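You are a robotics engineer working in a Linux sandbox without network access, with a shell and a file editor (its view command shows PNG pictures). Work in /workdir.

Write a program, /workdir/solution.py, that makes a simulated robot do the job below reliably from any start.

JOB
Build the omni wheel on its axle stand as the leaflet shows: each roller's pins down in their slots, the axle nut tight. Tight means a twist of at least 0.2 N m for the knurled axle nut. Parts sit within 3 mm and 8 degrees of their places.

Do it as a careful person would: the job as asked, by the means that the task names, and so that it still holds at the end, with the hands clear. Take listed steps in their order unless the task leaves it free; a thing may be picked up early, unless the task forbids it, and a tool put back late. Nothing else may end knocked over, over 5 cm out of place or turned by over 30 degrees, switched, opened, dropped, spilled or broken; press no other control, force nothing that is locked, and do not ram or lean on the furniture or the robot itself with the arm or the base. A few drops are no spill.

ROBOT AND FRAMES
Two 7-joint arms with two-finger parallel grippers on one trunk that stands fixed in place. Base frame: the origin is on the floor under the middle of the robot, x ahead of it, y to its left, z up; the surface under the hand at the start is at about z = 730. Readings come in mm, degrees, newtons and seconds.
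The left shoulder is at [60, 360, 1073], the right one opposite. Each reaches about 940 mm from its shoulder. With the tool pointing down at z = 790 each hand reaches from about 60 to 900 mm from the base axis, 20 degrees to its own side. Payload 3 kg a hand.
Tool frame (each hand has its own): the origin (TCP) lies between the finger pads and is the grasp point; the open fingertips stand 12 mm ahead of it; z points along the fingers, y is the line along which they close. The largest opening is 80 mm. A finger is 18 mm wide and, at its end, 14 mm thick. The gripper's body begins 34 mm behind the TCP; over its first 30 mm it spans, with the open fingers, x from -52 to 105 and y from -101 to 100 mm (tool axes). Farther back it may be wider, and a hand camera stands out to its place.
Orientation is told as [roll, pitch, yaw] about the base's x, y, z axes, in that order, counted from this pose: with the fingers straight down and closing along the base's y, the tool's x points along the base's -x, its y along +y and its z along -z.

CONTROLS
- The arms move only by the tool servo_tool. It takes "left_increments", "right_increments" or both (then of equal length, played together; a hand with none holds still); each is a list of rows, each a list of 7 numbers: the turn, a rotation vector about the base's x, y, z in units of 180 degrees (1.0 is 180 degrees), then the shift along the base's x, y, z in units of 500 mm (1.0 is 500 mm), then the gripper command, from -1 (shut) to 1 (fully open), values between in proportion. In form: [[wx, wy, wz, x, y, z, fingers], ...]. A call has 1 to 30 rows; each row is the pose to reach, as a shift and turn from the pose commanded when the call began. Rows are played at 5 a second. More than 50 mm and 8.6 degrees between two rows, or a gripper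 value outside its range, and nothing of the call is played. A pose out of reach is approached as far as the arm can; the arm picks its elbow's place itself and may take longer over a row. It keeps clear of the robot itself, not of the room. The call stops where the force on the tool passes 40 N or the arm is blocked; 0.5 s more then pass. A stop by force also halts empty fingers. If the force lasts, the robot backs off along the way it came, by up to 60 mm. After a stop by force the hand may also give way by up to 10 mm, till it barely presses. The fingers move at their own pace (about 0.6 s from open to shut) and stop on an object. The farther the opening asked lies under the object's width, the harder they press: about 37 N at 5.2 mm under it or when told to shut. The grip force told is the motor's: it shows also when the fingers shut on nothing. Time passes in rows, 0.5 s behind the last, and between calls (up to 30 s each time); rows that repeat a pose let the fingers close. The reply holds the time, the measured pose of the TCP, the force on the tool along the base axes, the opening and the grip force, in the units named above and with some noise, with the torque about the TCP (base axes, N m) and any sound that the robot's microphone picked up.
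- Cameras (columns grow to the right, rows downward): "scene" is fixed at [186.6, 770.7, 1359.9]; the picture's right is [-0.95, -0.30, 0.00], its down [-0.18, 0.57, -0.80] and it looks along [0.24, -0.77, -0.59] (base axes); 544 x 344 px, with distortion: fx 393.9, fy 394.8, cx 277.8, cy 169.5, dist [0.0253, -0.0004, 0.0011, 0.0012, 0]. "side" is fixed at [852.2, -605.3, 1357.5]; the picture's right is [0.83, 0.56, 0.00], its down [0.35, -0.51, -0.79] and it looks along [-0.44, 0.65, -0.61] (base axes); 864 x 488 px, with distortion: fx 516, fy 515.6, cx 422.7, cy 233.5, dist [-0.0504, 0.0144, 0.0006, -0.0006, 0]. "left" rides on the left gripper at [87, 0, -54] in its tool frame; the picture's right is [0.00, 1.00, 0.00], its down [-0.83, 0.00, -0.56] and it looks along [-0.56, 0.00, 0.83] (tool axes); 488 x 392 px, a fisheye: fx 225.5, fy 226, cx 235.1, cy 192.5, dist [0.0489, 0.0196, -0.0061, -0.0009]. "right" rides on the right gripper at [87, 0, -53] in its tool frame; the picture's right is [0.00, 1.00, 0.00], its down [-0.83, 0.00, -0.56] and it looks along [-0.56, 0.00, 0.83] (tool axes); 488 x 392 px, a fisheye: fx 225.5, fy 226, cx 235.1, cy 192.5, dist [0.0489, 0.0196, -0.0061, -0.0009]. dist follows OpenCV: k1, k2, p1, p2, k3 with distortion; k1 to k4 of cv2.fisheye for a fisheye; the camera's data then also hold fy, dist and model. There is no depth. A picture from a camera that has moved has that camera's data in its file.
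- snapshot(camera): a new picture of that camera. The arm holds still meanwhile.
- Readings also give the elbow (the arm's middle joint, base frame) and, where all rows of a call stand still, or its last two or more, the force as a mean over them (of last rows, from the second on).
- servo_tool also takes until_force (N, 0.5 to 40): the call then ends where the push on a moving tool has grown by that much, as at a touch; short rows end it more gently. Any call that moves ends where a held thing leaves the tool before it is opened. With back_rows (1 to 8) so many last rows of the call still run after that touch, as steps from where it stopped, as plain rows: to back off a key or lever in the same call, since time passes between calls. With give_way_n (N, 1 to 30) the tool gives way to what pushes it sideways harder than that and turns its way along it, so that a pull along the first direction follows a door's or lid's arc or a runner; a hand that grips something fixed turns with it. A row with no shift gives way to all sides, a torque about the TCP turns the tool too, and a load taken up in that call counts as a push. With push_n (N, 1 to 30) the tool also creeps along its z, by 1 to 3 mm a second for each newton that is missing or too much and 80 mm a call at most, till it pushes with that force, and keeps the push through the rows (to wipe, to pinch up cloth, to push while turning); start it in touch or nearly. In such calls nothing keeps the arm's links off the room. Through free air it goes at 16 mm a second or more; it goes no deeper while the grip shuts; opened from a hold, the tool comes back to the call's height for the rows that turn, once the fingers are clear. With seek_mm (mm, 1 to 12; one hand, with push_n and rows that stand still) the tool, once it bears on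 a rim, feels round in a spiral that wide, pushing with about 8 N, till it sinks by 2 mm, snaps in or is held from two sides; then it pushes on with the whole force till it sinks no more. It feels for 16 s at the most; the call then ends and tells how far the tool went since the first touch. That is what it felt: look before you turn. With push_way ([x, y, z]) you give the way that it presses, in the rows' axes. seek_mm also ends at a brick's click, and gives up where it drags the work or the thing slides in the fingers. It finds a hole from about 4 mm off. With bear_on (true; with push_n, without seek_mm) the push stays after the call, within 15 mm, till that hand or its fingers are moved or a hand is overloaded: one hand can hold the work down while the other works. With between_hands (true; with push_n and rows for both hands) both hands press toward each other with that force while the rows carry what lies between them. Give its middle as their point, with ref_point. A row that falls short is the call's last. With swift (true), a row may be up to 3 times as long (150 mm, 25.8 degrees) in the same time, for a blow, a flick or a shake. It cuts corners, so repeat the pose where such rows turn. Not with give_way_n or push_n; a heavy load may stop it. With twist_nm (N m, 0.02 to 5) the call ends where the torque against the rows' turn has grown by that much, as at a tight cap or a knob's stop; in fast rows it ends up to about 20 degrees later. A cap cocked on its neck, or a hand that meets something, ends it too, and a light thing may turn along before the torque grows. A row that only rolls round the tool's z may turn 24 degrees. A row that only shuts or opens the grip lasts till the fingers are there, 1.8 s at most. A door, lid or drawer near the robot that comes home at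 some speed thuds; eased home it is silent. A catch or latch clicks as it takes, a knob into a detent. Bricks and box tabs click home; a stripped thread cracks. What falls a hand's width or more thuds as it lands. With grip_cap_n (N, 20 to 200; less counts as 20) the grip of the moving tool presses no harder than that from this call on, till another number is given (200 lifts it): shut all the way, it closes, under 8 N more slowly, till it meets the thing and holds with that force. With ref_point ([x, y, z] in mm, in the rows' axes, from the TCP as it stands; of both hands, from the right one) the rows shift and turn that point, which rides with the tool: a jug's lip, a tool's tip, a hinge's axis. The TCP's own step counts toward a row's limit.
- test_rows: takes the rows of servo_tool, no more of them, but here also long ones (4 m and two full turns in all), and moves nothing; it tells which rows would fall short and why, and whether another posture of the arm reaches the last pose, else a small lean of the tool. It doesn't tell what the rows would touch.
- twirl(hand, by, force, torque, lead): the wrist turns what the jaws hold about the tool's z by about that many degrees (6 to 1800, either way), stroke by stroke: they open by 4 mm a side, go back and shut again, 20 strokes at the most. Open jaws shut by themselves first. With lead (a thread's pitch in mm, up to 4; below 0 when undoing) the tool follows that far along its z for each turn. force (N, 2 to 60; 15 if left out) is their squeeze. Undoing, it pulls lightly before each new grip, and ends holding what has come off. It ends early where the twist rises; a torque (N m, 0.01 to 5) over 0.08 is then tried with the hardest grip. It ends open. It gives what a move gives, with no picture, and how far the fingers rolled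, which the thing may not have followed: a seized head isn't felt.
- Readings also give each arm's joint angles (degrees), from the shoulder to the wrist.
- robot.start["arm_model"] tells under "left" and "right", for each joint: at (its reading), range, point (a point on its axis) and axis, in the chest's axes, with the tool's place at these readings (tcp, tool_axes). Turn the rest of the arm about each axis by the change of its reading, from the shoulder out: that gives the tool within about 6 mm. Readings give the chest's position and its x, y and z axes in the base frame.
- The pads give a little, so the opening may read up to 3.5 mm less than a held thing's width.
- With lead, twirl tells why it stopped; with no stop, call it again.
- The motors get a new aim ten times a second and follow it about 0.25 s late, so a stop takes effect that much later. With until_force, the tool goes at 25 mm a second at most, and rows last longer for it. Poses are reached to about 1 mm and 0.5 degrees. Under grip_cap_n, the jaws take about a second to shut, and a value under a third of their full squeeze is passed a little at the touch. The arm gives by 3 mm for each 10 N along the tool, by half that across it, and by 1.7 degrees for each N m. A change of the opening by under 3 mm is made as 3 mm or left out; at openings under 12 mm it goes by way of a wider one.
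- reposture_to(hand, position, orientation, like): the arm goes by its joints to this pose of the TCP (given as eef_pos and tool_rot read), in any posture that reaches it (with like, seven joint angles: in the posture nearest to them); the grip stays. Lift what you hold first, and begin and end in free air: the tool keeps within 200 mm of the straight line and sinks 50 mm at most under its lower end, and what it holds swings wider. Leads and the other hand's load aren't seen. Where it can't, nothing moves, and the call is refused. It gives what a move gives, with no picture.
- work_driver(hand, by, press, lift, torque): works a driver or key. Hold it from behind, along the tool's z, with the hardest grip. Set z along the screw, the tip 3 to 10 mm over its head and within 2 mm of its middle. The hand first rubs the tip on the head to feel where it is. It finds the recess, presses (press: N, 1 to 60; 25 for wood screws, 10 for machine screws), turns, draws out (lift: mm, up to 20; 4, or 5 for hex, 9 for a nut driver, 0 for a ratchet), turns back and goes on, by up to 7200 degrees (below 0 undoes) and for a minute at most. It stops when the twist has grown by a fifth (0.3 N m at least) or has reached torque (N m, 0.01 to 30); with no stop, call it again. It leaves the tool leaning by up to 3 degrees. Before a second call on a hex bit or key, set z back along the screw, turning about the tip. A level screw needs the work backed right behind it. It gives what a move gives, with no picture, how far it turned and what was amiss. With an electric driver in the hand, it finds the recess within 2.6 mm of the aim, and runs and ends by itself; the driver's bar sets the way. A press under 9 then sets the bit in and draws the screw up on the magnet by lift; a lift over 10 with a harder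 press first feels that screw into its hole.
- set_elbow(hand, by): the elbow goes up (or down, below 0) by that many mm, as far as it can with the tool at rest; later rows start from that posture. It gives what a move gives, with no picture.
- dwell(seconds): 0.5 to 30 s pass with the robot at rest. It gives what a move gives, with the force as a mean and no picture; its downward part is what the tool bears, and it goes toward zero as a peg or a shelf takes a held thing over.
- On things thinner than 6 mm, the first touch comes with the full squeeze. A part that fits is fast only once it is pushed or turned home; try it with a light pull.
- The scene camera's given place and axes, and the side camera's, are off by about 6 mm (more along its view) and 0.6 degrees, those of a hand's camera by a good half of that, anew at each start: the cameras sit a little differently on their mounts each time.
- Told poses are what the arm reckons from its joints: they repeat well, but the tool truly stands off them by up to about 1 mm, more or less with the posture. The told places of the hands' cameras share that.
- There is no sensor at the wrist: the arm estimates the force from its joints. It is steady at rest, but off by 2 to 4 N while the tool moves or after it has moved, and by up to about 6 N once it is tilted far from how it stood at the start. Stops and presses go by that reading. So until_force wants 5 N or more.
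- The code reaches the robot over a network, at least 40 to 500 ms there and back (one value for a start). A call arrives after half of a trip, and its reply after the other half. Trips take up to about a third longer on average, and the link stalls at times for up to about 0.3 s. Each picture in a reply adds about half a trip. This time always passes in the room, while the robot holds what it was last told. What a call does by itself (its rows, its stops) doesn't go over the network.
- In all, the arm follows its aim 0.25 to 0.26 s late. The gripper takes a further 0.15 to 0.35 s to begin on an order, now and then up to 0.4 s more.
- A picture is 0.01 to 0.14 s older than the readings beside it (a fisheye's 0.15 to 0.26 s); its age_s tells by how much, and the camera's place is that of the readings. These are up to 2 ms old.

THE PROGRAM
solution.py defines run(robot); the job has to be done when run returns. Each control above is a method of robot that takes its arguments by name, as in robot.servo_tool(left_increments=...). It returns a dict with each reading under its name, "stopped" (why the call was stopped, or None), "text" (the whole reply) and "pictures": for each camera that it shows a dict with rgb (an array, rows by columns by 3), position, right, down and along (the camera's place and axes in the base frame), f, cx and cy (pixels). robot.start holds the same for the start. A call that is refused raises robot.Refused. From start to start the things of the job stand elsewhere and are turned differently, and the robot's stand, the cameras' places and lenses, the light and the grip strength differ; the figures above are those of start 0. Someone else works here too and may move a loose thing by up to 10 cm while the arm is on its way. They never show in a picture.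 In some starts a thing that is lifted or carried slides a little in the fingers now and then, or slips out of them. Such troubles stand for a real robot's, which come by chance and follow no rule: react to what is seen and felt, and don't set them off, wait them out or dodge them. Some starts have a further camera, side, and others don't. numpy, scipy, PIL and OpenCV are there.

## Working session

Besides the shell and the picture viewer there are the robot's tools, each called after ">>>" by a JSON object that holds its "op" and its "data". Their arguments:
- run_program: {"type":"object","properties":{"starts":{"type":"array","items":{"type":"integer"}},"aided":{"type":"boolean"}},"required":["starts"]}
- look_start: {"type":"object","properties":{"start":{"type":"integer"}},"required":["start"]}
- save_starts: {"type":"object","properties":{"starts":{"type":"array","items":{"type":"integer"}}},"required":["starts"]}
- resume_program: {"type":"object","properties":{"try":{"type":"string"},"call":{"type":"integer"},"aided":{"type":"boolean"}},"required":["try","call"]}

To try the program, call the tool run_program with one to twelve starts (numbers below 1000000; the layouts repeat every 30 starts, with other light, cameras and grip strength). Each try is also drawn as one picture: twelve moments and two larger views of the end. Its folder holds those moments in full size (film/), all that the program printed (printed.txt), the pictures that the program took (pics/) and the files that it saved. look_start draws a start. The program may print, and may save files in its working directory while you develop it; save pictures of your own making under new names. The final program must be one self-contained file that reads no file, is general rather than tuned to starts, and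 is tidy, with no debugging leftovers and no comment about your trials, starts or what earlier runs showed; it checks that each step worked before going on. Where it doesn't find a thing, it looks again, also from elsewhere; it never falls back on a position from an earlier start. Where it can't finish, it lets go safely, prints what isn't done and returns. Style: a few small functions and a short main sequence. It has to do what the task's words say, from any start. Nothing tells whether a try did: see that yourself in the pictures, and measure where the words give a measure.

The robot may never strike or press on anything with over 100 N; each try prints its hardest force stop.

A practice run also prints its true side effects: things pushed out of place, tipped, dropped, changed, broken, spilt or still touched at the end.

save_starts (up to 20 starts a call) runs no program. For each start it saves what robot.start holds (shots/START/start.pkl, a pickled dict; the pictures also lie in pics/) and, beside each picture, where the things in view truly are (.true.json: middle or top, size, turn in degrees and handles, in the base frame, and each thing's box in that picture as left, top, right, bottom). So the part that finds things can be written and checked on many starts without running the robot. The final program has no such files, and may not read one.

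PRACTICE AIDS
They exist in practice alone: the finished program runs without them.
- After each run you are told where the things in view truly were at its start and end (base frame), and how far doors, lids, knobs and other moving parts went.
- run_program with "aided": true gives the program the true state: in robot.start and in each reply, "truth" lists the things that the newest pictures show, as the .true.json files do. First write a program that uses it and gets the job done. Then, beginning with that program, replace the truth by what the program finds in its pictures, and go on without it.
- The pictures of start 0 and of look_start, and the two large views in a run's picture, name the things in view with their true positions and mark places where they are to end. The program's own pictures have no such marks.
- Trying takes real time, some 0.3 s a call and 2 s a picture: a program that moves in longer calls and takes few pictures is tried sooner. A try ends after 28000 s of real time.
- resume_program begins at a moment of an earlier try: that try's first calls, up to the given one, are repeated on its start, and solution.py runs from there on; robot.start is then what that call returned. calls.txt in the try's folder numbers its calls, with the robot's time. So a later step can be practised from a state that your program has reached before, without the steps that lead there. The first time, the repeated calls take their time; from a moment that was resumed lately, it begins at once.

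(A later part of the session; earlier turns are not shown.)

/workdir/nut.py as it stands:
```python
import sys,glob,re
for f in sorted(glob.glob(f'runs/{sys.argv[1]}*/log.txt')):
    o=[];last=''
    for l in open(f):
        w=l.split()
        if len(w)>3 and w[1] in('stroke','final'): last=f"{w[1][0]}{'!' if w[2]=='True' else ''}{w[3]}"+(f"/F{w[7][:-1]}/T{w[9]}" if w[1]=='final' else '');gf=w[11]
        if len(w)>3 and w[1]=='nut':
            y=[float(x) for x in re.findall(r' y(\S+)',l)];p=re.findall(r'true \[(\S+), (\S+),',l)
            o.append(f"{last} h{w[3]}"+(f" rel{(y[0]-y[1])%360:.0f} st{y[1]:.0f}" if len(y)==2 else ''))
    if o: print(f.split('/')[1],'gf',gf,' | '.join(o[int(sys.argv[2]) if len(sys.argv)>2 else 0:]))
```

>>> {"op": "run_program", "data": {"starts": [7,18,1,2,3,4,8,9,12,13,14,16], "aided": true}}

```text
start 7: the program ran to its end; ended at 897 s after 628 calls; force stops 0; side effects: none; picture: runs/027_start7/film.png
truly, at the start (base frame, mm): axle stand middle [493.0, 64.0, 785.0], turned -42.0 degrees; roller carrier middle [520.0, 220.0, 749.0], turned -162.0 degrees; double carrier middle [600.0, 418.0, 752.0], turned -122.0 degrees; spoked cover middle [647.0, 212.0, 750.0], turned -82.0 degrees; rubber roller middle [449.0, -31.0, 753.0], turned -92.0 degrees; rubber roller middle [447.0, -73.0, 753.0], turned -92.0 degrees; rubber roller middle [446.0, -115.0, 753.0], turned -92.0 degrees; rubber roller middle [445.0, -157.0, 753.0], turned -92.0 degrees; rubber roller middle [548.0, -34.0, 753.0], turned -92.0 degrees; rubber roller middle [547.0, -76.0, 753.0], turned -92.0 degrees; rubber roller middle [546.0, -118.0, 753.0], turned -92.0 degrees; rubber roller middle [545.0, -160.0, 753.0],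 turned -92.0 degrees; knurled axle nut middle [604.0, 122.0, 749.0], turned 25.0 degrees; omni wheel leaflet middle [822.0, 56.0, 863.0], turned -88.0 degrees; blue project board middle [527.0, 107.0, 743.0], turned -92.0 degrees
truly, at the end (base frame, mm): axle stand middle [512.0, 71.0, 785.0], turned -125.0 degrees; roller carrier middle [512.0, 71.0, 771.0], turned 145.0 degrees; double carrier middle [512.0, 71.0, 788.0], turned 55.0 degrees; spoked cover middle [512.0, 71.0, 807.0], turned 145.0 degrees; rubber roller middle [545.0, 47.0, 774.0], turned -35.0 degrees; rubber roller middle [480.0, 93.0, 774.0], turned 145.0 degrees; rubber roller middle [551.0, 77.0, 795.0], turned -171.0 degrees; rubber roller middle [474.0, 63.0, 795.0], turned -170.0 degrees; rubber roller middle [536.0, 102.0, 774.0], turned 55.0 degrees; rubber roller middle [490.0, 38.0, 774.0], turned -126.0 degrees; rubber roller middle [505.0, 109.0, 795.0], turned -80.0 degrees; rubber roller middle [519.0, 31.0, 795.0], turned 100.0 degrees; knurled axle nut middle [512.0, 71.0, 822.0], turned 50.0 degrees; brown mailer right inner wall middle [497.0, 666.0, 731.0], turned to 0.0 degrees (shut 90.0, open 0.0); brown mailer right wall top middle [497.0, 700.0, 731.0], turned to 0.0 degrees (shut 90.0, open 0.0); brown mailer right front ear middle [410.0, 745.0, 731.0], turned to -0.0 degrees (shut 90.0, open 0.0)
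truly, parts that move: brown mailer right inner wall turns from 90 (shut) to 0 (open) degrees: 0 at the start, 0 to 0 on the way, 0 at the end; brown mailer right wall top turns from 90 (shut) to 0 (open) degrees: 0 at the start, 0 to 0 on the way, 0 at the end; brown mailer right front ear turns from 90 (shut) to 0 (open) degrees: -0 at the start, -0 to -0 on the way, -0 at the end
mounting the roller carrier: it slipped out of the fingers
The wheel is built and its nut is tight.

start 18: the program ran to its end; ended at 936 s after 670 calls; force stops 0; side effects: none; picture: runs/027_start18/film.png
truly, at the start (base frame, mm): axle stand middle [560.0, 52.0, 785.0], turned 29.0 degrees; roller carrier middle [603.0, 395.0, 749.0], turned -159.0 degrees; double carrier middle [694.0, 109.0, 752.0], turned -105.0 degrees; spoked cover middle [443.0, 290.0, 750.0], turned -134.0 degrees; rubber roller middle [500.0, -36.0, 753.0], turned -90.0 degrees; rubber roller middle [500.0, -78.0, 753.0], turned -90.0 degrees; rubber roller middle [500.0, -120.0, 753.0], turned -90.0 degrees; rubber roller middle [499.0, -162.0, 753.0], turned -90.0 degrees; rubber roller middle [600.0, -37.0, 753.0], turned -90.0 degrees; rubber roller middle [600.0, -79.0, 753.0], turned -90.0 degrees; rubber roller middle [600.0, -121.0, 753.0], turned -90.0 degrees; rubber roller middle [599.0, -163.0, 753.0], turned -90.0 degrees; knurled axle nut middle [406.0, 142.0, 741.0], turned 124.0 degrees; blue project board middle [576.0, 104.0, 743.0], turned -90.0 degrees; omni wheel leaflet middle [912.0, 150.0, 863.0], turned -103.0 degrees
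truly, at the end (base frame, mm): axle stand middle [555.0, 49.0, 785.0], turned 11.0 degrees; roller carrier middle [555.0, 49.0, 771.0], turned 101.0 degrees; double carrier middle [555.0, 49.0, 788.0], turned -78.0 degrees; spoked cover middle [555.0, 49.0, 807.0], turned -168.0 degrees; rubber roller middle [547.0, 87.0, 774.0], turned -79.0 degrees; rubber roller middle [562.0, 11.0, 774.0], turned -78.0 degrees; rubber roller middle [522.0, 70.0, 795.0], turned -33.0 degrees; rubber roller middle [588.0, 28.0, 795.0], turned 147.0 degrees; rubber roller middle [593.0, 57.0, 774.0], turned -169.0 degrees; rubber roller middle [516.0, 41.0, 774.0], turned 11.0 degrees; rubber roller middle [576.0, 82.0, 795.0], turned -123.0 degrees; rubber roller middle [534.0, 16.0, 795.0], turned -123.0 degrees; knurled axle nut middle [555.0, 49.0, 822.0], turned 137.0 degrees; brown mailer right inner wall middle [547.0, 716.0, 731.0], turned to 0.0 degrees (shut 90.0, open 0.0); brown mailer right front ear middle [460.0, 795.0, 731.0], turned to -0.0 degrees (shut 90.0, open 0.0); brown mailer right wall top middle [547.0, 750.0, 731.0], turned to 0.0 degrees (shut 90.0, open 0.0)
truly, parts that move: brown mailer right inner wall turns from 90 (shut) to 0 (open) degrees: 0 at the start, 0 to 0 on the way, 0 at the end; brown mailer right front ear turns from 90 (shut) to 0 (open) degrees: -0 at the start, -0 to -0 on the way, -0 at the end; brown mailer right wall top turns from 90 (shut) to 0 (open) degrees: 0 at the start, 0 to 0 on the way, 0 at the end
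The wheel is built and its nut is tight.

start 1: the program ran to its end; ended at 1916 s after 1253 calls; force stops 1, the hardest at 40 N; side effects: none; picture: runs/027_start1/film.png
truly, at the start (base frame, mm): axle stand middle [466.0, -21.0, 785.0], turned -31.0 degrees; roller carrier middle [496.0, 293.0, 749.0], turned 76.0 degrees; double carrier middle [670.0, 296.0, 752.0], turned 53.0 degrees; spoked cover middle [697.0, 138.0, 750.0], turned 53.0 degrees; rubber roller middle [518.0, -131.0, 753.0], turned -90.0 degrees; rubber roller middle [518.0, -173.0, 753.0], turned -90.0 degrees; rubber roller middle [518.0, -215.0, 753.0], turned -90.0 degrees; rubber roller middle [517.0, -257.0, 753.0], turned -90.0 degrees; rubber roller middle [618.0, -131.0, 753.0], turned -90.0 degrees; rubber roller middle [618.0, -173.0, 753.0], turned -90.0 degrees; rubber roller middle [618.0, -215.0, 753.0], turned -90.0 degrees; rubber roller middle [617.0, -257.0, 753.0], turned -90.0 degrees; knurled axle nut middle [606.0, -350.0, 737.0], turned -54.0 degrees; blue project board middle [594.0, 9.0, 743.0], turned -90.0 degrees; servo horn pack middle [620.0, 470.0, 738.0], turned -12.0 degrees; omni wheel leaflet middle [913.0, -61.0, 863.0], turned -91.0 degrees
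truly, at the end (base frame, mm): axle stand middle [467.0, -22.0, 785.0], turned -31.0 degrees; roller carrier middle [467.0, -22.0, 771.0], turned 58.0 degrees; double carrier middle [670.0, 296.0, 752.0], turned 53.0 degrees; spoked cover middle [697.0, 138.0, 750.0], turned 53.0 degrees; rubber roller middle [433.0, -1.0, 774.0], turned -31.0 degrees; rubber roller middle [519.0, -173.0, 753.0], turned -90.0 degrees; rubber roller middle [519.0, -215.0, 753.0], turned -90.0 degrees; rubber roller middle [518.0, -257.0, 753.0], turned -90.0 degrees; rubber roller middle [487.0, 12.0, 774.0], turned -122.0 degrees; rubber roller middle [618.0, -173.0, 753.0], turned -90.0 degrees; rubber roller middle [619.0, -215.0, 753.0], turned -90.0 degrees; rubber roller middle [618.0, -257.0, 753.0], turned -90.0 degrees; knurled axle nut middle [606.0, -350.0, 737.0], turned -54.0 degrees; brown mailer right front ear middle [460.0, 645.0, 731.0], turned to -0.0 degrees (shut 90.0, open 0.0); brown mailer right outer wall middle [547.0, 635.0, 731.0], turned to -0.0 degrees (shut 90.0, open 0.0); brown mailer right wall top middle [547.0, 600.0, 731.0], turned to 0.0 degrees (shut 90.0, open 0.0)
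truly, parts that move: brown mailer right inner wall turns from 90 (shut) to 0 (open) degrees: 0 at the start, 0 to 0 on the way, 0 at the end; brown mailer right wall top turns from 90 (shut) to 0 (open) degrees: 0 at the start, 0 to 0 on the way, 0 at the end; brown mailer right front ear turns from 90 (shut) to 0 (open) degrees: -0 at the start, -0 to -0 on the way, -0 at the end; brown mailer right outer wall turns from 90 (shut) to 0 (open) degrees: -0 at the start, -0 to -0 on the way, -0 at the end
mounting the roller: it isn't where it was
mounting the roller: it doesn't go into its seat
mounting the roller: it slipped out of the fingers
mounting the roller: it isn't where it was
mounting the roller: the fingers don't go down round it
mounting the roller: the fingers don't go down round it
mounting the roller: the fingers don't go down round it
mounting the roller: the fingers don't go down round it
mounting the roller: the fingers don't go down round it
mounting the roller: stopped in row 2 (right hand): the force on the tool passed its limit at 40 N (the readings are from after the stop); the commanded pose is now the measured one
mounting the roller: the fingers don't go down round it
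Stopped: the roller isn't to be found. Not mounted: roller, roller, double carrier, roller, roller, roller, roller, cover, axle nut.

start 2: the program ran to its end; ended at 961 s after 585 calls; force stops 0; side effects: none; picture: runs/027_start2/film.png
truly, at the start (base frame, mm): axle stand middle [343.0, 326.0, 785.0], turned 10.0 degrees; roller carrier middle [491.0, 197.0, 749.0], turned 172.0 degrees; double carrier middle [478.0, 400.0, 752.0], turned -170.0 degrees; spoked cover middle [610.0, 298.0, 750.0], turned -84.0 degrees; rubber roller middle [403.0, -52.0, 753.0], turned -90.0 degrees; rubber roller middle [402.0, -94.0, 753.0], turned -90.0 degrees; rubber roller middle [402.0, -136.0, 753.0], turned -90.0 degrees; rubber roller middle [402.0, -178.0, 753.0], turned -90.0 degrees; rubber roller middle [503.0, -52.0, 753.0], turned -90.0 degrees; rubber roller middle [502.0, -94.0, 753.0], turned -90.0 degrees; rubber roller middle [502.0, -136.0, 753.0], turned -90.0 degrees; rubber roller middle [502.0, -178.0, 753.0], turned -90.0 degrees; knurled axle nut middle [635.0, 181.0, 749.0], turned -147.0 degrees; servo horn pack middle [520.0, 570.0, 738.0], turned -12.0 degrees; omni wheel leaflet middle [791.0, 221.0, 863.0], turned -92.0 degrees; brown mailer right inner wall middle [447.0, 666.0, 731.0], turned to 0.0 degrees (shut 90.0, open 0.0)
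truly, at the end (base frame, mm): axle stand middle [343.0, 326.0, 785.0], turned 10.0 degrees; roller carrier middle [344.0, 326.0, 771.0], turned -170.0 degrees; double carrier middle [344.0, 326.0, 788.0], turned -80.0 degrees; spoked cover middle [610.0, 298.0, 750.0], turned -84.0 degrees; rubber roller middle [382.0, 332.0, 774.0], turned 10.0 degrees; rubber roller middle [305.0, 319.0, 774.0], turned -171.0 degrees; rubber roller middle [366.0, 358.0, 795.0], turned 55.0 degrees; rubber roller middle [407.0, -54.0, 752.0], turned 23.0 degrees; rubber roller middle [337.0, 364.0, 774.0], turned -80.0 degrees; rubber roller middle [351.0, 287.0, 774.0], turned -80.0 degrees; rubber roller middle [311.0, 348.0, 795.0], turned -35.0 degrees; rubber roller middle [502.0, -178.0, 753.0], turned -90.0 degrees; knurled axle nut middle [635.0, 181.0, 749.0], turned -147.0 degrees; brown mailer right inner wall middle [447.0, 666.0, 731.0], turned to 0.0 degrees (shut 90.0, open 0.0); brown mailer right wall top middle [447.0, 700.0, 731.0], turned to 0.0 degrees (shut 90.0, open 0.0); servo horn pack middle [520.0, 570.0, 738.0], turned -12.0 degrees
truly, parts that move: brown mailer right inner wall turns from 90 (shut) to 0 (open) degrees: 0 at the start, 0 to 0 on the way, 0 at the end; brown mailer right wall top turns from 90 (shut) to 0 (open) degrees: 0 at the start, 0 to 0 on the way, 0 at the end
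mounting the roller: it slipped out of the fingers
mounting the roller: it slipped out of the fingers
mounting the roller: there is no room to take it
Stopped: the roller isn't to be found. Not mounted: roller, roller, cover, axle nut.

start 3: the program ran to its end; ended at 1184 s after 669 calls; force stops 0; side effects: none; picture: runs/027_start3/film.png
truly, at the start (base frame, mm): axle stand middle [286.0, 54.0, 785.0], turned -162.0 degrees; roller carrier middle [344.0, 184.0, 749.0], turned -91.0 degrees; double carrier middle [418.0, 431.0, 749.0], turned -74.0 degrees; spoked cover middle [564.0, 146.0, 750.0], turned -102.0 degrees; rubber roller middle [354.0, -49.0, 753.0], turned -91.0 degrees; rubber roller middle [353.0, -91.0, 753.0], turned -91.0 degrees; rubber roller middle [352.0, -133.0, 753.0], turned -91.0 degrees; rubber roller middle [351.0, -175.0, 753.0], turned -91.0 degrees; rubber roller middle [454.0, -52.0, 753.0], turned -91.0 degrees; rubber roller middle [453.0, -93.0, 753.0], turned -91.0 degrees; rubber roller middle [452.0, -135.0, 753.0], turned -91.0 degrees; rubber roller middle [451.0, -177.0, 753.0], turned -91.0 degrees; knurled axle nut middle [422.0, 18.0, 749.0], turned -21.0 degrees; omni wheel leaflet middle [778.0, 73.0, 863.0], turned -93.0 degrees; blue project board middle [433.0, 89.0, 743.0], turned -91.0 degrees; servo horn pack middle [470.0, 570.0, 738.0], turned -12.0 degrees
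truly, at the end (base frame, mm): axle stand middle [294.0, 53.0, 785.0], turned 143.0 degrees; roller carrier middle [294.0, 53.0, 771.0], turned -130.0 degrees; double carrier middle [294.0, 53.0, 788.0], turned 139.0 degrees; spoked cover middle [294.0, 53.0, 807.0], turned 139.0 degrees; rubber roller middle [324.0, 27.0, 774.0], turned -40.0 degrees; rubber roller middle [320.0, 83.0, 774.0], turned -130.0 degrees; rubber roller middle [264.0, 78.0, 774.0], turned 140.0 degrees; rubber roller middle [292.0, 92.0, 795.0], turned -86.0 degrees; rubber roller middle [269.0, 22.0, 774.0], turned -130.0 degrees; rubber roller middle [333.0, 56.0, 795.0], turned -176.0 degrees; rubber roller middle [255.0, 49.0, 795.0], turned -176.0 degrees; rubber roller middle [298.0, 13.0, 795.0], turned 95.0 degrees; knurled axle nut middle [294.0, 53.0, 822.0], turned -133.0 degrees; servo horn pack middle [470.0, 570.0, 738.0], turned -12.0 degrees; brown mailer right inner wall middle [397.0, 666.0, 731.0], turned to 0.0 degrees (shut 90.0, open 0.0); brown mailer right wall top middle [397.0, 700.0, 731.0], turned to 0.0 degrees (shut 90.0, open 0.0)
truly, parts that move: brown mailer right inner wall turns from 90 (shut) to 0 (open) degrees: 0 at the start, 0 to 0 on the way, 0 at the end; brown mailer right wall top turns from 90 (shut) to 0 (open) degrees: 0 at the start, 0 to 0 on the way, 0 at the end
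mounting the roller: it doesn't go into its seat
The wheel is built and its nut is tight.

start 4: the program ran to its end; ended at 1107 s after 719 calls; force stops 0; side effects: none; picture: runs/027_start4/film.png
truly, at the start (base frame, mm): axle stand middle [583.0, 54.0, 785.0], turned 148.0 degrees; roller carrier middle [431.0, 87.0, 749.0], turned 164.0 degrees; double carrier middle [577.0, 358.0, 752.0], turned 162.0 degrees; spoked cover middle [442.0, 322.0, 750.0], turned 89.0 degrees; rubber roller middle [443.0, -90.0, 753.0], turned -91.0 degrees; rubber roller middle [442.0, -132.0, 753.0], turned -91.0 degrees; rubber roller middle [441.0, -174.0, 753.0], turned -91.0 degrees; rubber roller middle [440.0, -216.0, 753.0], turned -91.0 degrees; rubber roller middle [543.0, -93.0, 753.0], turned -91.0 degrees; rubber roller middle [542.0, -135.0, 753.0], turned -91.0 degrees; rubber roller middle [541.0, -177.0, 753.0], turned -91.0 degrees; rubber roller middle [539.0, -219.0, 753.0], turned -91.0 degrees; knurled axle nut middle [492.0, -122.0, 749.0], turned 78.0 degrees; omni wheel leaflet middle [867.0, 138.0, 863.0], turned -85.0 degrees; blue project board middle [521.0, 48.0, 743.0], turned -91.0 degrees; servo horn pack middle [570.0, 570.0, 738.0], turned -12.0 degrees
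truly, at the end (base frame, mm): axle stand middle [598.0, 52.0, 785.0], turned 71.0 degrees; roller carrier middle [598.0, 52.0, 771.0], turned 71.0 degrees; double carrier middle [598.0, 52.0, 788.0], turned 71.0 degrees; spoked cover middle [598.0, 52.0, 807.0], turned -19.0 degrees; rubber roller middle [561.0, 64.0, 774.0], turned 161.0 degrees; rubber roller middle [585.0, 14.0, 774.0], turned 71.0 degrees; rubber roller middle [580.0, 87.0, 795.0], turned -64.0 degrees; rubber roller middle [615.0, 16.0, 795.0], turned 116.0 degrees; rubber roller middle [635.0, 38.0, 774.0], turned 160.0 degrees; rubber roller middle [611.0, 89.0, 774.0], turned 71.0 degrees; rubber roller middle [633.0, 68.0, 795.0], turned -154.0 degrees; rubber roller middle [562.0, 34.0, 795.0], turned -154.0 degrees; knurled axle nut middle [598.0, 52.0, 822.0], turned -43.0 degrees; brown mailer right inner wall middle [497.0, 666.0, 731.0], turned to 0.0 degrees (shut 90.0, open 0.0); brown mailer right wall top middle [497.0, 700.0, 731.0], turned to 0.0 degrees (shut 90.0, open 0.0); brown mailer right front ear middle [410.0, 745.0, 731.0], turned to -0.0 degrees (shut 90.0, open 0.0)
truly, parts that move: brown mailer right inner wall turns from 90 (shut) to 0 (open) degrees: 0 at the start, 0 to 0 on the way, 0 at the end; brown mailer right wall top turns from 90 (shut) to 0 (open) degrees: 0 at the start, 0 to 0 on the way, 0 at the end; brown mailer right front ear turns from 90 (shut) to 0 (open) degrees: -0 at the start, -0 to -0 on the way, -0 at the end
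mounting the roller: it doesn't sit in its seat
mounting the double carrier: it slipped out of the fingers
The wheel is built and its nut is tight.

start 8: the program ran to its end; ended at 925 s after 560 calls; force stops 0; side effects: none; picture: runs/027_start8/film.png
truly, at the start (base frame, mm): axle stand middle [599.0, 26.0, 785.0], turned 161.0 degrees; roller carrier middle [443.0, 246.0, 749.0], turned 1.0 degrees; double carrier middle [411.0, 404.0, 752.0], turned 66.0 degrees; spoked cover middle [611.0, 272.0, 750.0], turned 172.0 degrees; rubber roller middle [432.0, -60.0, 753.0], turned -88.0 degrees; rubber roller middle [433.0, -102.0, 753.0], turned -88.0 degrees; rubber roller middle [435.0, -144.0, 753.0], turned -88.0 degrees; rubber roller middle [437.0, -186.0, 753.0], turned -88.0 degrees; rubber roller middle [532.0, -56.0, 753.0], turned -88.0 degrees; rubber roller middle [533.0, -98.0, 753.0], turned -88.0 degrees; rubber roller middle [535.0, -140.0, 753.0], turned -88.0 degrees; rubber roller middle [536.0, -182.0, 753.0], turned -88.0 degrees; knurled axle nut middle [400.0, 22.0, 749.0], turned 160.0 degrees; blue project board middle [502.0, 83.0, 743.0], turned -88.0 degrees; servo horn pack middle [520.0, 570.0, 738.0], turned -12.0 degrees; omni wheel leaflet middle [833.0, 116.0, 863.0], turned -81.0 degrees
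truly, at the end (base frame, mm): axle stand middle [609.0, 21.0, 785.0], turned 114.0 degrees; roller carrier middle [609.0, 21.0, 771.0], turned -66.0 degrees; double carrier middle [609.0, 21.0, 788.0], turned -66.0 degrees; spoked cover middle [609.0, 21.0, 807.0], turned 114.0 degrees; rubber roller middle [573.0, 4.0, 774.0], turned -156.0 degrees; rubber roller middle [646.0, 6.0, 795.0], turned 159.0 degrees; rubber roller middle [572.0, 34.0, 795.0], turned -21.0 degrees; rubber roller middle [595.0, -16.0, 795.0], turned -111.0 degrees; rubber roller middle [625.0, -16.0, 774.0], turned -66.0 degrees; rubber roller middle [645.0, 36.0, 774.0], turned -156.0 degrees; rubber roller middle [593.0, 56.0, 774.0], turned 114.0 degrees; rubber roller middle [623.0, 57.0, 795.0], turned -111.0 degrees; knurled axle nut middle [609.0, 21.0, 822.0], turned 157.0 degrees; brown mailer right inner wall middle [447.0, 666.0, 731.0], turned to 0.0 degrees (shut 90.0, open 0.0); brown mailer right wall top middle [447.0, 700.0, 731.0], turned to 0.0 degrees (shut 90.0, open 0.0); servo horn pack middle [520.0, 570.0, 738.0], turned -12.0 degrees
truly, parts that move: brown mailer right inner wall turns from 90 (shut) to 0 (open) degrees: 0 at the start, 0 to 0 on the way, 0 at the end; brown mailer right wall top turns from 90 (shut) to 0 (open) degrees: 0 at the start, 0 to 0 on the way, 0 at the end
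The wheel is built and its nut is tight.

start 9: the program ran to its end; ended at 997 s after 568 calls; force stops 0; side effects: none; picture: runs/027_start9/film.png
truly, at the start (base frame, mm): axle stand middle [614.0, 275.0, 785.0], turned 137.0 degrees; roller carrier middle [490.0, 352.0, 749.0], turned 9.0 degrees; double carrier middle [584.0, 89.0, 752.0], turned -90.0 degrees; spoked cover middle [384.0, 209.0, 750.0], turned -143.0 degrees; rubber roller middle [413.0, -57.0, 753.0], turned -91.0 degrees; rubber roller middle [413.0, -99.0, 753.0], turned -91.0 degrees; rubber roller middle [412.0, -141.0, 753.0], turned -91.0 degrees; rubber roller middle [411.0, -183.0, 753.0], turned -91.0 degrees; rubber roller middle [513.0, -58.0, 753.0], turned -91.0 degrees; rubber roller middle [513.0, -100.0, 753.0], turned -91.0 degrees; rubber roller middle [512.0, -142.0, 753.0], turned -91.0 degrees; rubber roller middle [511.0, -184.0, 753.0], turned -91.0 degrees; knurled axle nut middle [337.0, -10.0, 749.0], turned 116.0 degrees; servo horn pack middle [520.0, 570.0, 738.0], turned -12.0 degrees; blue project board middle [490.0, 82.0, 743.0], turned -91.0 degrees; boxed gyro board middle [600.0, 635.0, 738.0], turned -96.0 degrees
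truly, at the end (base frame, mm): axle stand middle [613.0, 275.0, 785.0], turned 136.0 degrees; roller carrier middle [613.0, 276.0, 771.0], turned -43.0 degrees; double carrier middle [613.0, 276.0, 788.0], turned -44.0 degrees; spoked cover middle [384.0, 209.0, 750.0], turned -143.0 degrees; rubber roller middle [585.0, 303.0, 774.0], turned -43.0 degrees; rubber roller middle [642.0, 248.0, 774.0], turned -44.0 degrees; rubber roller middle [574.0, 275.0, 795.0], turned 2.0 degrees; rubber roller middle [470.0, -82.0, 753.0], turned 66.0 degrees; rubber roller middle [640.0, 304.0, 774.0], turned -134.0 degrees; rubber roller middle [586.0, 247.0, 774.0], turned 46.0 degrees; rubber roller middle [612.0, 315.0, 795.0], turned -89.0 degrees; rubber roller middle [614.0, 237.0, 795.0], turned -89.0 degrees; knurled axle nut middle [337.0, -10.0, 749.0], turned 116.0 degrees; brown mailer right inner wall middle [447.0, 666.0, 731.0], turned to 0.0 degrees (shut 90.0, open 0.0); servo horn pack middle [520.0, 570.0, 738.0], turned -12.0 degrees; brown mailer right front ear middle [360.0, 745.0, 731.0], turned to -0.0 degrees (shut 90.0, open 0.0)
truly, parts that move: brown mailer right inner wall turns from 90 (shut) to 0 (open) degrees: 0 at the start, 0 to 0 on the way, 0 at the end; brown mailer right wall top turns from 90 (shut) to 0 (open) degrees: 0 at the start, 0 to 0 on the way, 0 at the end; brown mailer right front ear turns from 90 (shut) to 0 (open) degrees: -0 at the start, -0 to -0 on the way, -0 at the end
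mounting the roller: it slipped out of the fingers
mounting the roller: it slipped out of the fingers
mounting the roller: it slipped out of the fingers
Stopped: the roller isn't to be found. Not mounted: roller, cover, axle nut.

start 12: the program ran to its end; ended at 913 s after 598 calls; force stops 0; side effects: none; picture: runs/027_start12/film.png
truly, at the start (base frame, mm): axle stand middle [498.0, 15.0, 785.0], turned 42.0 degrees; roller carrier middle [360.0, 51.0, 749.0], turned -39.0 degrees; double carrier middle [373.0, 242.0, 752.0], turned -64.0 degrees; spoked cover middle [541.0, 209.0, 750.0], turned 117.0 degrees; rubber roller middle [393.0, -122.0, 753.0], turned -89.0 degrees; rubber roller middle [393.0, -164.0, 753.0], turned -89.0 degrees; rubber roller middle [394.0, -206.0, 753.0], turned -89.0 degrees; rubber roller middle [394.0, -248.0, 753.0], turned -89.0 degrees; rubber roller middle [493.0, -121.0, 753.0], turned -89.0 degrees; rubber roller middle [493.0, -163.0, 753.0], turned -89.0 degrees; rubber roller middle [494.0, -205.0, 753.0], turned -89.0 degrees; rubber roller middle [494.0, -247.0, 753.0], turned -89.0 degrees; knurled axle nut middle [646.0, 68.0, 737.0], turned 71.0 degrees; omni wheel leaflet middle [831.0, 54.0, 863.0], turned -101.0 degrees; blue project board middle [466.0, 20.0, 743.0], turned -89.0 degrees; servo horn pack middle [520.0, 520.0, 738.0], turned -12.0 degrees
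truly, at the end (base frame, mm): axle stand middle [506.0, -2.0, 785.0], turned -72.0 degrees; roller carrier middle [506.0, -3.0, 771.0], turned 108.0 degrees; double carrier middle [506.0, -3.0, 788.0], turned -162.0 degrees; spoked cover middle [506.0, -3.0, 807.0], turned 18.0 degrees; rubber roller middle [544.0, 9.0, 774.0], turned 18.0 degrees; rubber roller middle [469.0, -15.0, 774.0], turned -162.0 degrees; rubber roller middle [524.0, 32.0, 795.0], turned 63.0 degrees; rubber roller middle [488.0, -38.0, 795.0], turned -117.0 degrees; rubber roller middle [518.0, -41.0, 774.0], turned -72.0 degrees; rubber roller middle [494.0, 35.0, 774.0], turned 108.0 degrees; rubber roller middle [541.0, -21.0, 795.0], turned 152.0 degrees; rubber roller middle [471.0, 15.0, 795.0], turned 153.0 degrees; knurled axle nut middle [506.0, -2.0, 822.0], turned 101.0 degrees; brown mailer right inner wall middle [447.0, 616.0, 731.0], turned to 0.0 degrees (shut 90.0, open 0.0); brown mailer right wall top middle [447.0, 650.0, 731.0], turned to 0.0 degrees (shut 90.0, open 0.0); brown mailer right outer wall middle [447.0, 685.0, 731.0], turned to -0.0 degrees (shut 90.0, open 0.0)
truly, parts that move: brown mailer right inner wall turns from 90 (shut) to 0 (open) degrees: 0 at the start, 0 to 0 on the way, 0 at the end; brown mailer right wall top turns from 90 (shut) to 0 (open) degrees: 0 at the start, 0 to 0 on the way, 0 at the end; brown mailer right outer wall turns from 90 (shut) to 0 (open) degrees: -0 at the start, -0 to -0 on the way, -0 at the end
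The wheel is built and its nut is tight.

start 13: the program ran to its end; ended at 1139 s after 669 calls; force stops 0; side effects: none; picture: runs/027_start13/film.png
truly, at the start (base frame, mm): axle stand middle [511.0, 99.0, 785.0], turned 67.0 degrees; roller carrier middle [704.0, 67.0, 749.0], turned -109.0 degrees; double carrier middle [464.0, 242.0, 752.0], turned 109.0 degrees; spoked cover middle [709.0, 264.0, 750.0], turned 15.0 degrees; rubber roller middle [492.0, -74.0, 753.0], turned -91.0 degrees; rubber roller middle [491.0, -116.0, 753.0], turned -91.0 degrees; rubber roller middle [490.0, -158.0, 753.0], turned -91.0 degrees; rubber roller middle [489.0, -200.0, 753.0], turned -91.0 degrees; rubber roller middle [591.0, -76.0, 753.0], turned -91.0 degrees; rubber roller middle [591.0, -118.0, 753.0], turned -91.0 degrees; rubber roller middle [590.0, -160.0, 753.0], turned -91.0 degrees; rubber roller middle [589.0, -202.0, 753.0], turned -91.0 degrees; knurled axle nut middle [426.0, 0.0, 749.0], turned -176.0 degrees; blue project board middle [569.0, 65.0, 743.0], turned -91.0 degrees; servo horn pack middle [620.0, 520.0, 738.0], turned -12.0 degrees
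truly, at the end (base frame, mm): axle stand middle [524.0, 109.0, 785.0], turned 12.0 degrees; roller carrier middle [524.0, 109.0, 771.0], turned -168.0 degrees; double carrier middle [524.0, 109.0, 788.0], turned 12.0 degrees; spoked cover middle [524.0, 109.0, 807.0], turned -78.0 degrees; rubber roller middle [563.0, 117.0, 774.0], turned -168.0 degrees; rubber roller middle [486.0, 100.0, 774.0], turned -168.0 degrees; rubber roller middle [546.0, 142.0, 795.0], turned -123.0 degrees; rubber roller middle [503.0, 75.0, 795.0], turned -123.0 degrees; rubber roller middle [516.0, 147.0, 774.0], turned -78.0 degrees; rubber roller middle [533.0, 70.0, 774.0], turned 102.0 degrees; rubber roller middle [491.0, 130.0, 795.0], turned -33.0 degrees; rubber roller middle [558.0, 87.0, 795.0], turned -33.0 degrees; knurled axle nut middle [524.0, 109.0, 822.0], turned 81.0 degrees; brown mailer right front ear middle [460.0, 695.0, 731.0], turned to -0.0 degrees (shut 90.0, open 0.0); brown mailer right inner wall middle [547.0, 616.0, 731.0], turned to 0.0 degrees (shut 90.0, open 0.0); brown mailer right wall top middle [547.0, 650.0, 731.0], turned to 0.0 degrees (shut 90.0, open 0.0)
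truly, parts that move: brown mailer right inner wall turns from 90 (shut) to 0 (open) degrees: 0 at the start, 0 to 0 on the way, 0 at the end; brown mailer right wall top turns from 90 (shut) to 0 (open) degrees: 0 at the start, 0 to 0 on the way, 0 at the end; brown mailer right front ear turns from 90 (shut) to 0 (open) degrees: -0 at the start, -0 to -0 on the way, -0 at the end
mounting the roller: it doesn't go into its seat
The wheel is built and its nut is tight.

start 14: the program ran to its end; ended at 1738 s after 1167 calls; force stops 0; side effects: none; picture: runs/027_start14/film.png
truly, at the start (base frame, mm): axle stand middle [694.0, -138.0, 785.0], turned -21.0 degrees; roller carrier middle [417.0, 141.0, 749.0], turned -87.0 degrees; double carrier middle [530.0, 318.0, 748.0], turned -85.0 degrees; spoked cover middle [689.0, 181.0, 750.0], turned 101.0 degrees; rubber roller middle [492.0, -169.0, 753.0], turned -89.0 degrees; rubber roller middle [493.0, -211.0, 753.0], turned -89.0 degrees; rubber roller middle [493.0, -253.0, 753.0], turned -89.0 degrees; rubber roller middle [494.0, -295.0, 753.0], turned -89.0 degrees; rubber roller middle [592.0, -168.0, 753.0], turned -89.0 degrees; rubber roller middle [593.0, -210.0, 753.0], turned -89.0 degrees; rubber roller middle [593.0, -252.0, 753.0], turned -89.0 degrees; rubber roller middle [594.0, -294.0, 753.0], turned -89.0 degrees; knurled axle nut middle [643.0, -386.0, 737.0], turned -178.0 degrees; blue project board middle [565.0, -28.0, 743.0], turned -89.0 degrees
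truly, at the end (base frame, mm): axle stand middle [685.0, -136.0, 785.0], turned -33.0 degrees; roller carrier middle [685.0, -135.0, 771.0], turned -123.0 degrees; double carrier middle [685.0, -135.0, 788.0], turned -123.0 degrees; spoked cover middle [685.0, -135.0, 807.0], turned 57.0 degrees; rubber roller middle [676.0, -96.0, 795.0], turned 102.0 degrees; rubber roller middle [646.0, -143.0, 795.0], turned -168.0 degrees; rubber roller middle [693.0, -174.0, 795.0], turned -78.0 degrees; rubber roller middle [723.0, -127.0, 795.0], turned 12.0 degrees; rubber roller middle [706.0, -102.0, 774.0], turned -123.0 degrees; rubber roller middle [652.0, -113.0, 774.0], turned 147.0 degrees; rubber roller middle [663.0, -168.0, 774.0], turned -123.0 degrees; rubber roller middle [718.0, -156.0, 774.0], turned -33.0 degrees; knurled axle nut middle [685.0, -136.0, 822.0], turned 142.0 degrees; brown mailer right front ear middle [460.0, 595.0, 731.0], turned to -0.0 degrees (shut 90.0, open 0.0); brown mailer front wall middle [459.0, 710.0, 731.0], turned to 0.0 degrees (shut 90.0, open 0.0); brown mailer right outer wall middle [547.0, 585.0, 731.0], turned to -0.0 degrees (shut 90.0, open 0.0)
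truly, parts that move: brown mailer right inner wall turns from 90 (shut) to 0 (open) degrees: 0 at the start, 0 to 0 on the way, 0 at the end; brown mailer right front ear turns from 90 (shut) to 0 (open) degrees: -0 at the start, -0 to -0 on the way, -0 at the end; brown mailer front wall turns from 90 (shut) to 0 (open) degrees: 0 at the start, 0 to 0 on the way, 0 at the end; brown mailer right outer wall turns from 90 (shut) to 0 (open) degrees: -0 at the start, -0 to -0 on the way, -0 at the end; brown mailer right wall top turns from 90 (shut) to 0 (open) degrees: 0 at the start, 0 to 0 on the way, 0 at the end
mounting the double carrier: it isn't where it was
mounting the roller: it slipped out of the fingers
mounting the axle nut: it slipped out of the fingers
mounting the axle nut: the fingers don't go down round it
mounting the axle nut: the fingers don't go down round it
mounting the axle nut: it isn't on the thread
The wheel is built and its nut is tight.

start 16: the program ran to its end; ended at 980 s after 669 calls; force stops 0; side effects: none; picture: runs/027_start16/film.png
truly, at the start (base frame, mm): axle stand middle [408.0, 133.0, 785.0], turned -179.0 degrees; roller carrier middle [348.0, 253.0, 749.0], turned -171.0 degrees; double carrier middle [516.0, 386.0, 752.0], turned 50.0 degrees; spoked cover middle [580.0, 180.0, 750.0], turned -154.0 degrees; rubber roller middle [398.0, 3.0, 753.0], turned -94.0 degrees; rubber roller middle [396.0, -39.0, 753.0], turned -94.0 degrees; rubber roller middle [393.0, -80.0, 753.0], turned -94.0 degrees; rubber roller middle [390.0, -122.0, 753.0], turned -94.0 degrees; rubber roller middle [498.0, -3.0, 753.0], turned -94.0 degrees; rubber roller middle [495.0, -45.0, 753.0], turned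 -94.0 degrees; rubber roller middle [492.0, -87.0, 753.0], turned -94.0 degrees; rubber roller middle [490.0, -129.0, 753.0], turned -94.0 degrees; knurled axle nut middle [399.0, -235.0, 737.0], turned -90.0 degrees; blue project board middle [483.0, 138.0, 743.0], turned -94.0 degrees; omni wheel leaflet middle [817.0, 81.0, 863.0], turned -86.0 degrees
truly, at the end (base frame, mm): axle stand middle [414.0, 124.0, 785.0], turned 148.0 degrees; roller carrier middle [415.0, 124.0, 771.0], turned -123.0 degrees; double carrier middle [415.0, 124.0, 788.0], turned -33.0 degrees; spoked cover middle [415.0, 124.0, 807.0], turned 147.0 degrees; rubber roller middle [448.0, 103.0, 774.0], turned -33.0 degrees; rubber roller middle [381.0, 145.0, 774.0], turned -33.0 degrees; rubber roller middle [454.0, 132.0, 795.0], turned -168.0 degrees; rubber roller middle [376.0, 115.0, 795.0], turned 12.0 degrees; rubber roller middle [436.0, 157.0, 774.0], turned -123.0 degrees; rubber roller middle [394.0, 91.0, 774.0], turned -122.0 degrees; rubber roller middle [406.0, 162.0, 795.0], turned -78.0 degrees; rubber roller middle [424.0, 85.0, 795.0], turned 102.0 degrees; knurled axle nut middle [414.0, 124.0, 822.0], turned -69.0 degrees; brown mailer right inner wall middle [447.0, 666.0, 731.0], turned to 0.0 degrees (shut 90.0, open 0.0); brown mailer right wall top middle [447.0, 700.0, 731.0], turned to 0.0 degrees (shut 90.0, open 0.0); servo horn pack middle [520.0, 570.0, 738.0], turned -12.0 degrees
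truly, parts that move: brown mailer right inner wall turns from 90 (shut) to 0 (open) degrees: 0 at the start, 0 to 0 on the way, 0 at the end; brown mailer right wall top turns from 90 (shut) to 0 (open) degrees: 0 at the start, 0 to 0 on the way, 0 at the end
mounting the roller: it has shifted in the fingers
The wheel is built and its nut is tight.
```

```bash
cd /workdir; python3 nut.py 027 7 | cut -c1-700; echo; grep -n -A40 'slipped' runs/027_start9/log.txt | grep -v step | tail -45 | cut -c1-190
```

```text
027_start12 gf 43.8 s270 h1.5 rel165 st-9 | s173 h1.0 rel359 st-16 | f60/F7.1/T0.02 h0.75 rel299 st-17 | f60/F8.7/T-0.1 h0.5 rel237 st-17 | f59/F3.1/T0.12 h0.5 rel186 st-26 | f59/F5.9/T0.25 h0.75 rel173 st-72
027_start13 gf 33.0 s270 h2.0 rel30 st46 | s270 h1.0 rel122 st45 | f!51/F1.0/T0.06 h0.75 rel70 st47 | f60/F3.9/T0.34 h0.75 rel69 st12
027_start14 gf 26.0 s270 h1.5 rel26 st-22 | s173 h1.0 rel213 st-22 | f60/F7.9/T-0.23 h0.25 rel152 st-22 | f60/F5.5/T-0.11 h0.75 rel91 st-23 | f60/F10.7/T-0.08 h0.5 rel30 st-23 | f60/F7.2/T-0.21 h0.25 rel329 st-23 | f60/F9.3/T-0.26 h0.0 rel270 st-24 | f60/F9.6/T-0.14 h-0.25 rel209 st-24 | f!34/F0.0/T-0.14 h-0.25 rel177 st-25 | f!16/F0.3/T-0.2 h-0.25 rel175 st-33
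027_start16 gf 40.0 s270 h1.0 rel108 st167 | f60/F11.2/T-0.05 h0.75 rel48 st167 | f60/F8.4/T0.06 h0.5 rel349 st167 | f60/F11.8/T0.17 h0.5 rel289 st167 | f60/F10.5/T0.1 h0.25 rel231 st167 | f60/F11.6/T0.07 h0.0 rel172 st167 | f!48/F-0.2/T-0.11 h0.0 rel144 st152 | f!21/F-0.1/T0.11 h0.0 rel143 st148
027_start18 gf 21.8 s245 h0.75 rel95 st20 | f60/F9.8/T-0.11 h0.5 rel35 st20 | f60/F9.2/T-0.42 h0.0 rel335 st20 | f60/F8.7/T-0.46 h0.25 rel274 st20 | f60/F11.1/T-0.31 h-0.25 rel215 st19 | f60/F8.9/T-0.2 h-0.25 rel155 st19 | f!44/F0.3/T-0.29 h-0.25 rel128 st20 | f!17/F-0.3/T-0.5 h-0.25 rel128 st19 | f!57/F2.0/T-0.38 h-0.25 rel126 st11
027_start3 gf 28.2 s270 h1.75 rel56 st175 | s245 h1.0 rel173 st174 | f60/F10.5/T0.13 h0.75 rel118 st174 | f60/F3.7/T-0.1 h0.5 rel86 st173 | f!15/F-0.9/T-0.04 h0.75 rel84 st166 | f60/F3.4/T0.08 h0.5 rel83 st143
027_start4 gf 31.2 s270 h1.75 rel230 st115 | s245 h1.0 rel346 st114 | f60/F9.1/T0.02 h1.0 rel288 st115 | f60/F5.3/T0.26 h0.5 rel247 st111 | f!33/F2.7/T0.12 h0.25 rel247 st99 | f60/F6.0/T0.43 h0.5 rel246 st71
027_start7 gf 40.2 s270 h1.5 rel149 st-77 | s173 h0.75 rel338 st-79 | f60/F8.2/T0.0 h0.5 rel276 st-79 | f60/F7.4/T0.03 h0.25 rel215 st-80 | f!42/F0.3/T-0.1 h0.25 rel177 st-85 | f!12/F0.8/T-0.07 h0.25 rel178 st-87 | f!59/F1.4/T-0.06 h0.5 rel175 st-125
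027_start8 gf 33.5 s270 h1.5 rel0 st135 | s173 h1.0 rel188 st133 | f60/F8.6/T-0.06 h0.75 rel128 st133 | f60/F9.5/T0.07 h0.25 rel68 st133 | f!55/F0.4/T-0.09 h0.75 rel42 st128 | f!37/F0.5/T-0.19 h0.25 rel43 st114

235-415  held 87 [ 0.6 -0.2 -1.3  0.5  0.   0. ] 1.0 30.8
236-415  wheel [ 0.   0.1  0.4 -0.   0.1 -0. ] 0.8
237-417  held 88 [ 0.1 -0.   0.2  0.   0.1 -0. ] 0.95 30.8
238-417  wheel [ 0.4  0.   0.4 -0.   0.   0. ] 0.81
243-426  lower 0.1 F[-0.1, -0.6, 3.1] Tz 0.14 gf 39.0 t 719.7
244-429  wheel [-0.7  0.5  0.4 -0.   0.   0.2] 0.77
245-429  seated 89 [ 0.1  0.2 -0.2  0.  -0.6  0.8] 0.76 true [614.0, 237.0, 795.0] y-89.0 t10 [ 28  26 -16 123  13  33 -56]
246-429 plan roller left [411.6 -182.2 768.9 | r0.0 p0.0 y-90.5] 0 9.0
247-431  pre 90 [-0.8 -1.  -0.  -0.  -0.  -0.1] 0.78
252-440  reach 0.1 F[-0.2, -1.7, 3.6] Tz -0.08 gf 0.2 t 741.1
253-441  gap 30.8 [ 0.5  0.5  0.1 -0.2 -0.1  0.4]
254-443   TEXT stopped in row 15 (left hand): the held thing left the tool; the commanded pose is now the measured one [485.1 -40.7 868.2 | r0.0 p-0.4 y-117.5] 0.0
255:443 !! mounting the roller: it slipped out of the fingers
256-450 locate double carrier 91 [613.0 276.3 778.0 | r0.0 p-0.1 y46.6] 0.81 true [613.0, 276.0, 788.0] y-44.0 t0
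257-457 locate roller 94 [471.6 -84.2 744.6 | r-6.5 p0.0 y76.1] 0.39 true [470.0, -82.0, 753.0] y66.0 t130
258-459    elbow [ 46   6 -43 120   5  76   1] [ 0.3 -0.2 -0.2 -0.1 -0.2  0. ]
259-460    elbow [ 46   6 -43 120   5  76   1] [ 0.3 -0.1 -0.1 -0.1 -0.2  0. ]
260-461    elbow [ 46   6 -43 120   5  76   1] [ 0.3 -0.2 -0.1 -0.1 -0.2  0. ]
261-464    elbow [ 57  14 -37 111  15  78  13] [ 0.3  0.2 -0.6 -0.1 -0.2  0. ]
262-465    elbow [ 57  14 -37 111  15  78  13] [ 0.3  0.2 -0.6 -0.1 -0.2  0. ]
263-466    elbow [ 57  14 -37 111  15  78  13] [ 0.3  0.2 -0.6 -0.1 -0.2  0. ]
264-469    elbow [ 50  27 -17  89  19  82  28] [ 0.9  0.  -0.4  0.  -0.2 -0. ]
265-479 locate roller 101 [342.6 50.0 742.6 | r10.1 p0.0 y4.8] 0.38 true [470.0, -82.0, 753.0] y66.0 t130
266-485 locate roller 104 [345.4 122.6 737.2 | r9.5 p0.0 y-178.7] 0.38 true [470.0, -82.0, 753.0] y66.0 t130
267-486   JOINTS left [419.8 620.5 1059.6 | r-0.1 p-0.1 y-0.0] [ 44 -54 -66 135 -49  79   2]
268-487    elbow [  2 -21 -36 139 -14  60 -25] [ 0.1 -0.4 -0.5 -0.1 -0.1 -0. ]
269-488    elbow [-15 -18 -20 139  -7  58 -30] [ 0.2 -0.6 -0.3 -0.1 -0.1 -0. ]
270-503 locate roller 111 [346.1 52.1 736.2 | r-3.8 p0.0 y-179.3] 0.34 true [470.0, -82.0, 753.0] y66.0 t130
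271-509 locate roller 114 [345.2 44.1 748.6 | r17.3 p-0.0 y0.6] 0.3 true [470.0, -82.0, 753.0] y66.0 t130
272-512    elbow [-24 -18 -11 139  -4  58 -32] [-0.4  0.   0.3 -0.2  0.1 -0.1]
273-527 locate roller 121 [343.7 122.9 740.5 | r10.6 p0.0 y171.3] 0.4 true [470.0, -82.0, 753.0] y66.0 t130
274-534 locate roller 124 [344.0 52.1 746.7 | r2.8 p0.0 y0.2] 0.37 true [470.0, -82.0, 753.0] y66.0 t130
275-535   JOINTS left [419.4 620.2 1060.2 | r0.1 p-0.2 y-0.0] [ 28 -34 -58 137 -31  66 -11]
276-537    elbow [ -5 -20 -29 139 -11  59 -27] [-0.2 -0.5 -0.4  0.1 -0.2  0. ]
277-543    elbow [ 15  18  31 117   6  62  42] [ 0.2 -0.4 -0.8 -0.2  0.1  0.1]
278-544    elbow [ 15  18  31 117   6  62  42] [ 0.2 -0.4 -0.8 -0.2  0.1  0.1]
279-545    elbow [ 15  18  31 117   6  62  42] [ 0.2 -0.4 -0.8 -0.2  0.1  0.1]
280-548    elbow [39 40 21 81  4 73 55] [ 0.1 -0.9 -0.1 -0.2  0.2  0.1]
281-552    elbow [ 32  23  22 136 -21  24 -57] [-0.5 -0.3 -0.2  0.1 -0.  -0.2]
282-557 locate roller 131 [346.3 45.3 745.9 | r-18.6 p0.0 y178.8] 0.32 true [470.0, -82.0, 753.0] y66.0 t130
283-564 locate roller 134 [344.1 121.3 740.7 | r9.9 p0.0 y177.3] 0.35 true [470.0, -82.0, 753.0] y66.0 t130
284-566   JOINTS right [419.7 -620.6 1059.6 | r0.0 p0.0 y-0.1] [ 26 -32 -56 137 -29  65 -13]
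285-567    elbow [  4 -22 -38 138 -15  60 -24] [-0.3 -0.4 -0.6  0.   0.  -0.1]
286-568    elbow [ -9 -19 -26 139 -10  59 -28] [-0.3 -0.3 -0.3 -0.  -0.1 -0.1]
287-568 !! Stopped: the roller isn't to be found. Not mounted: roller, cover, axle nut.
```

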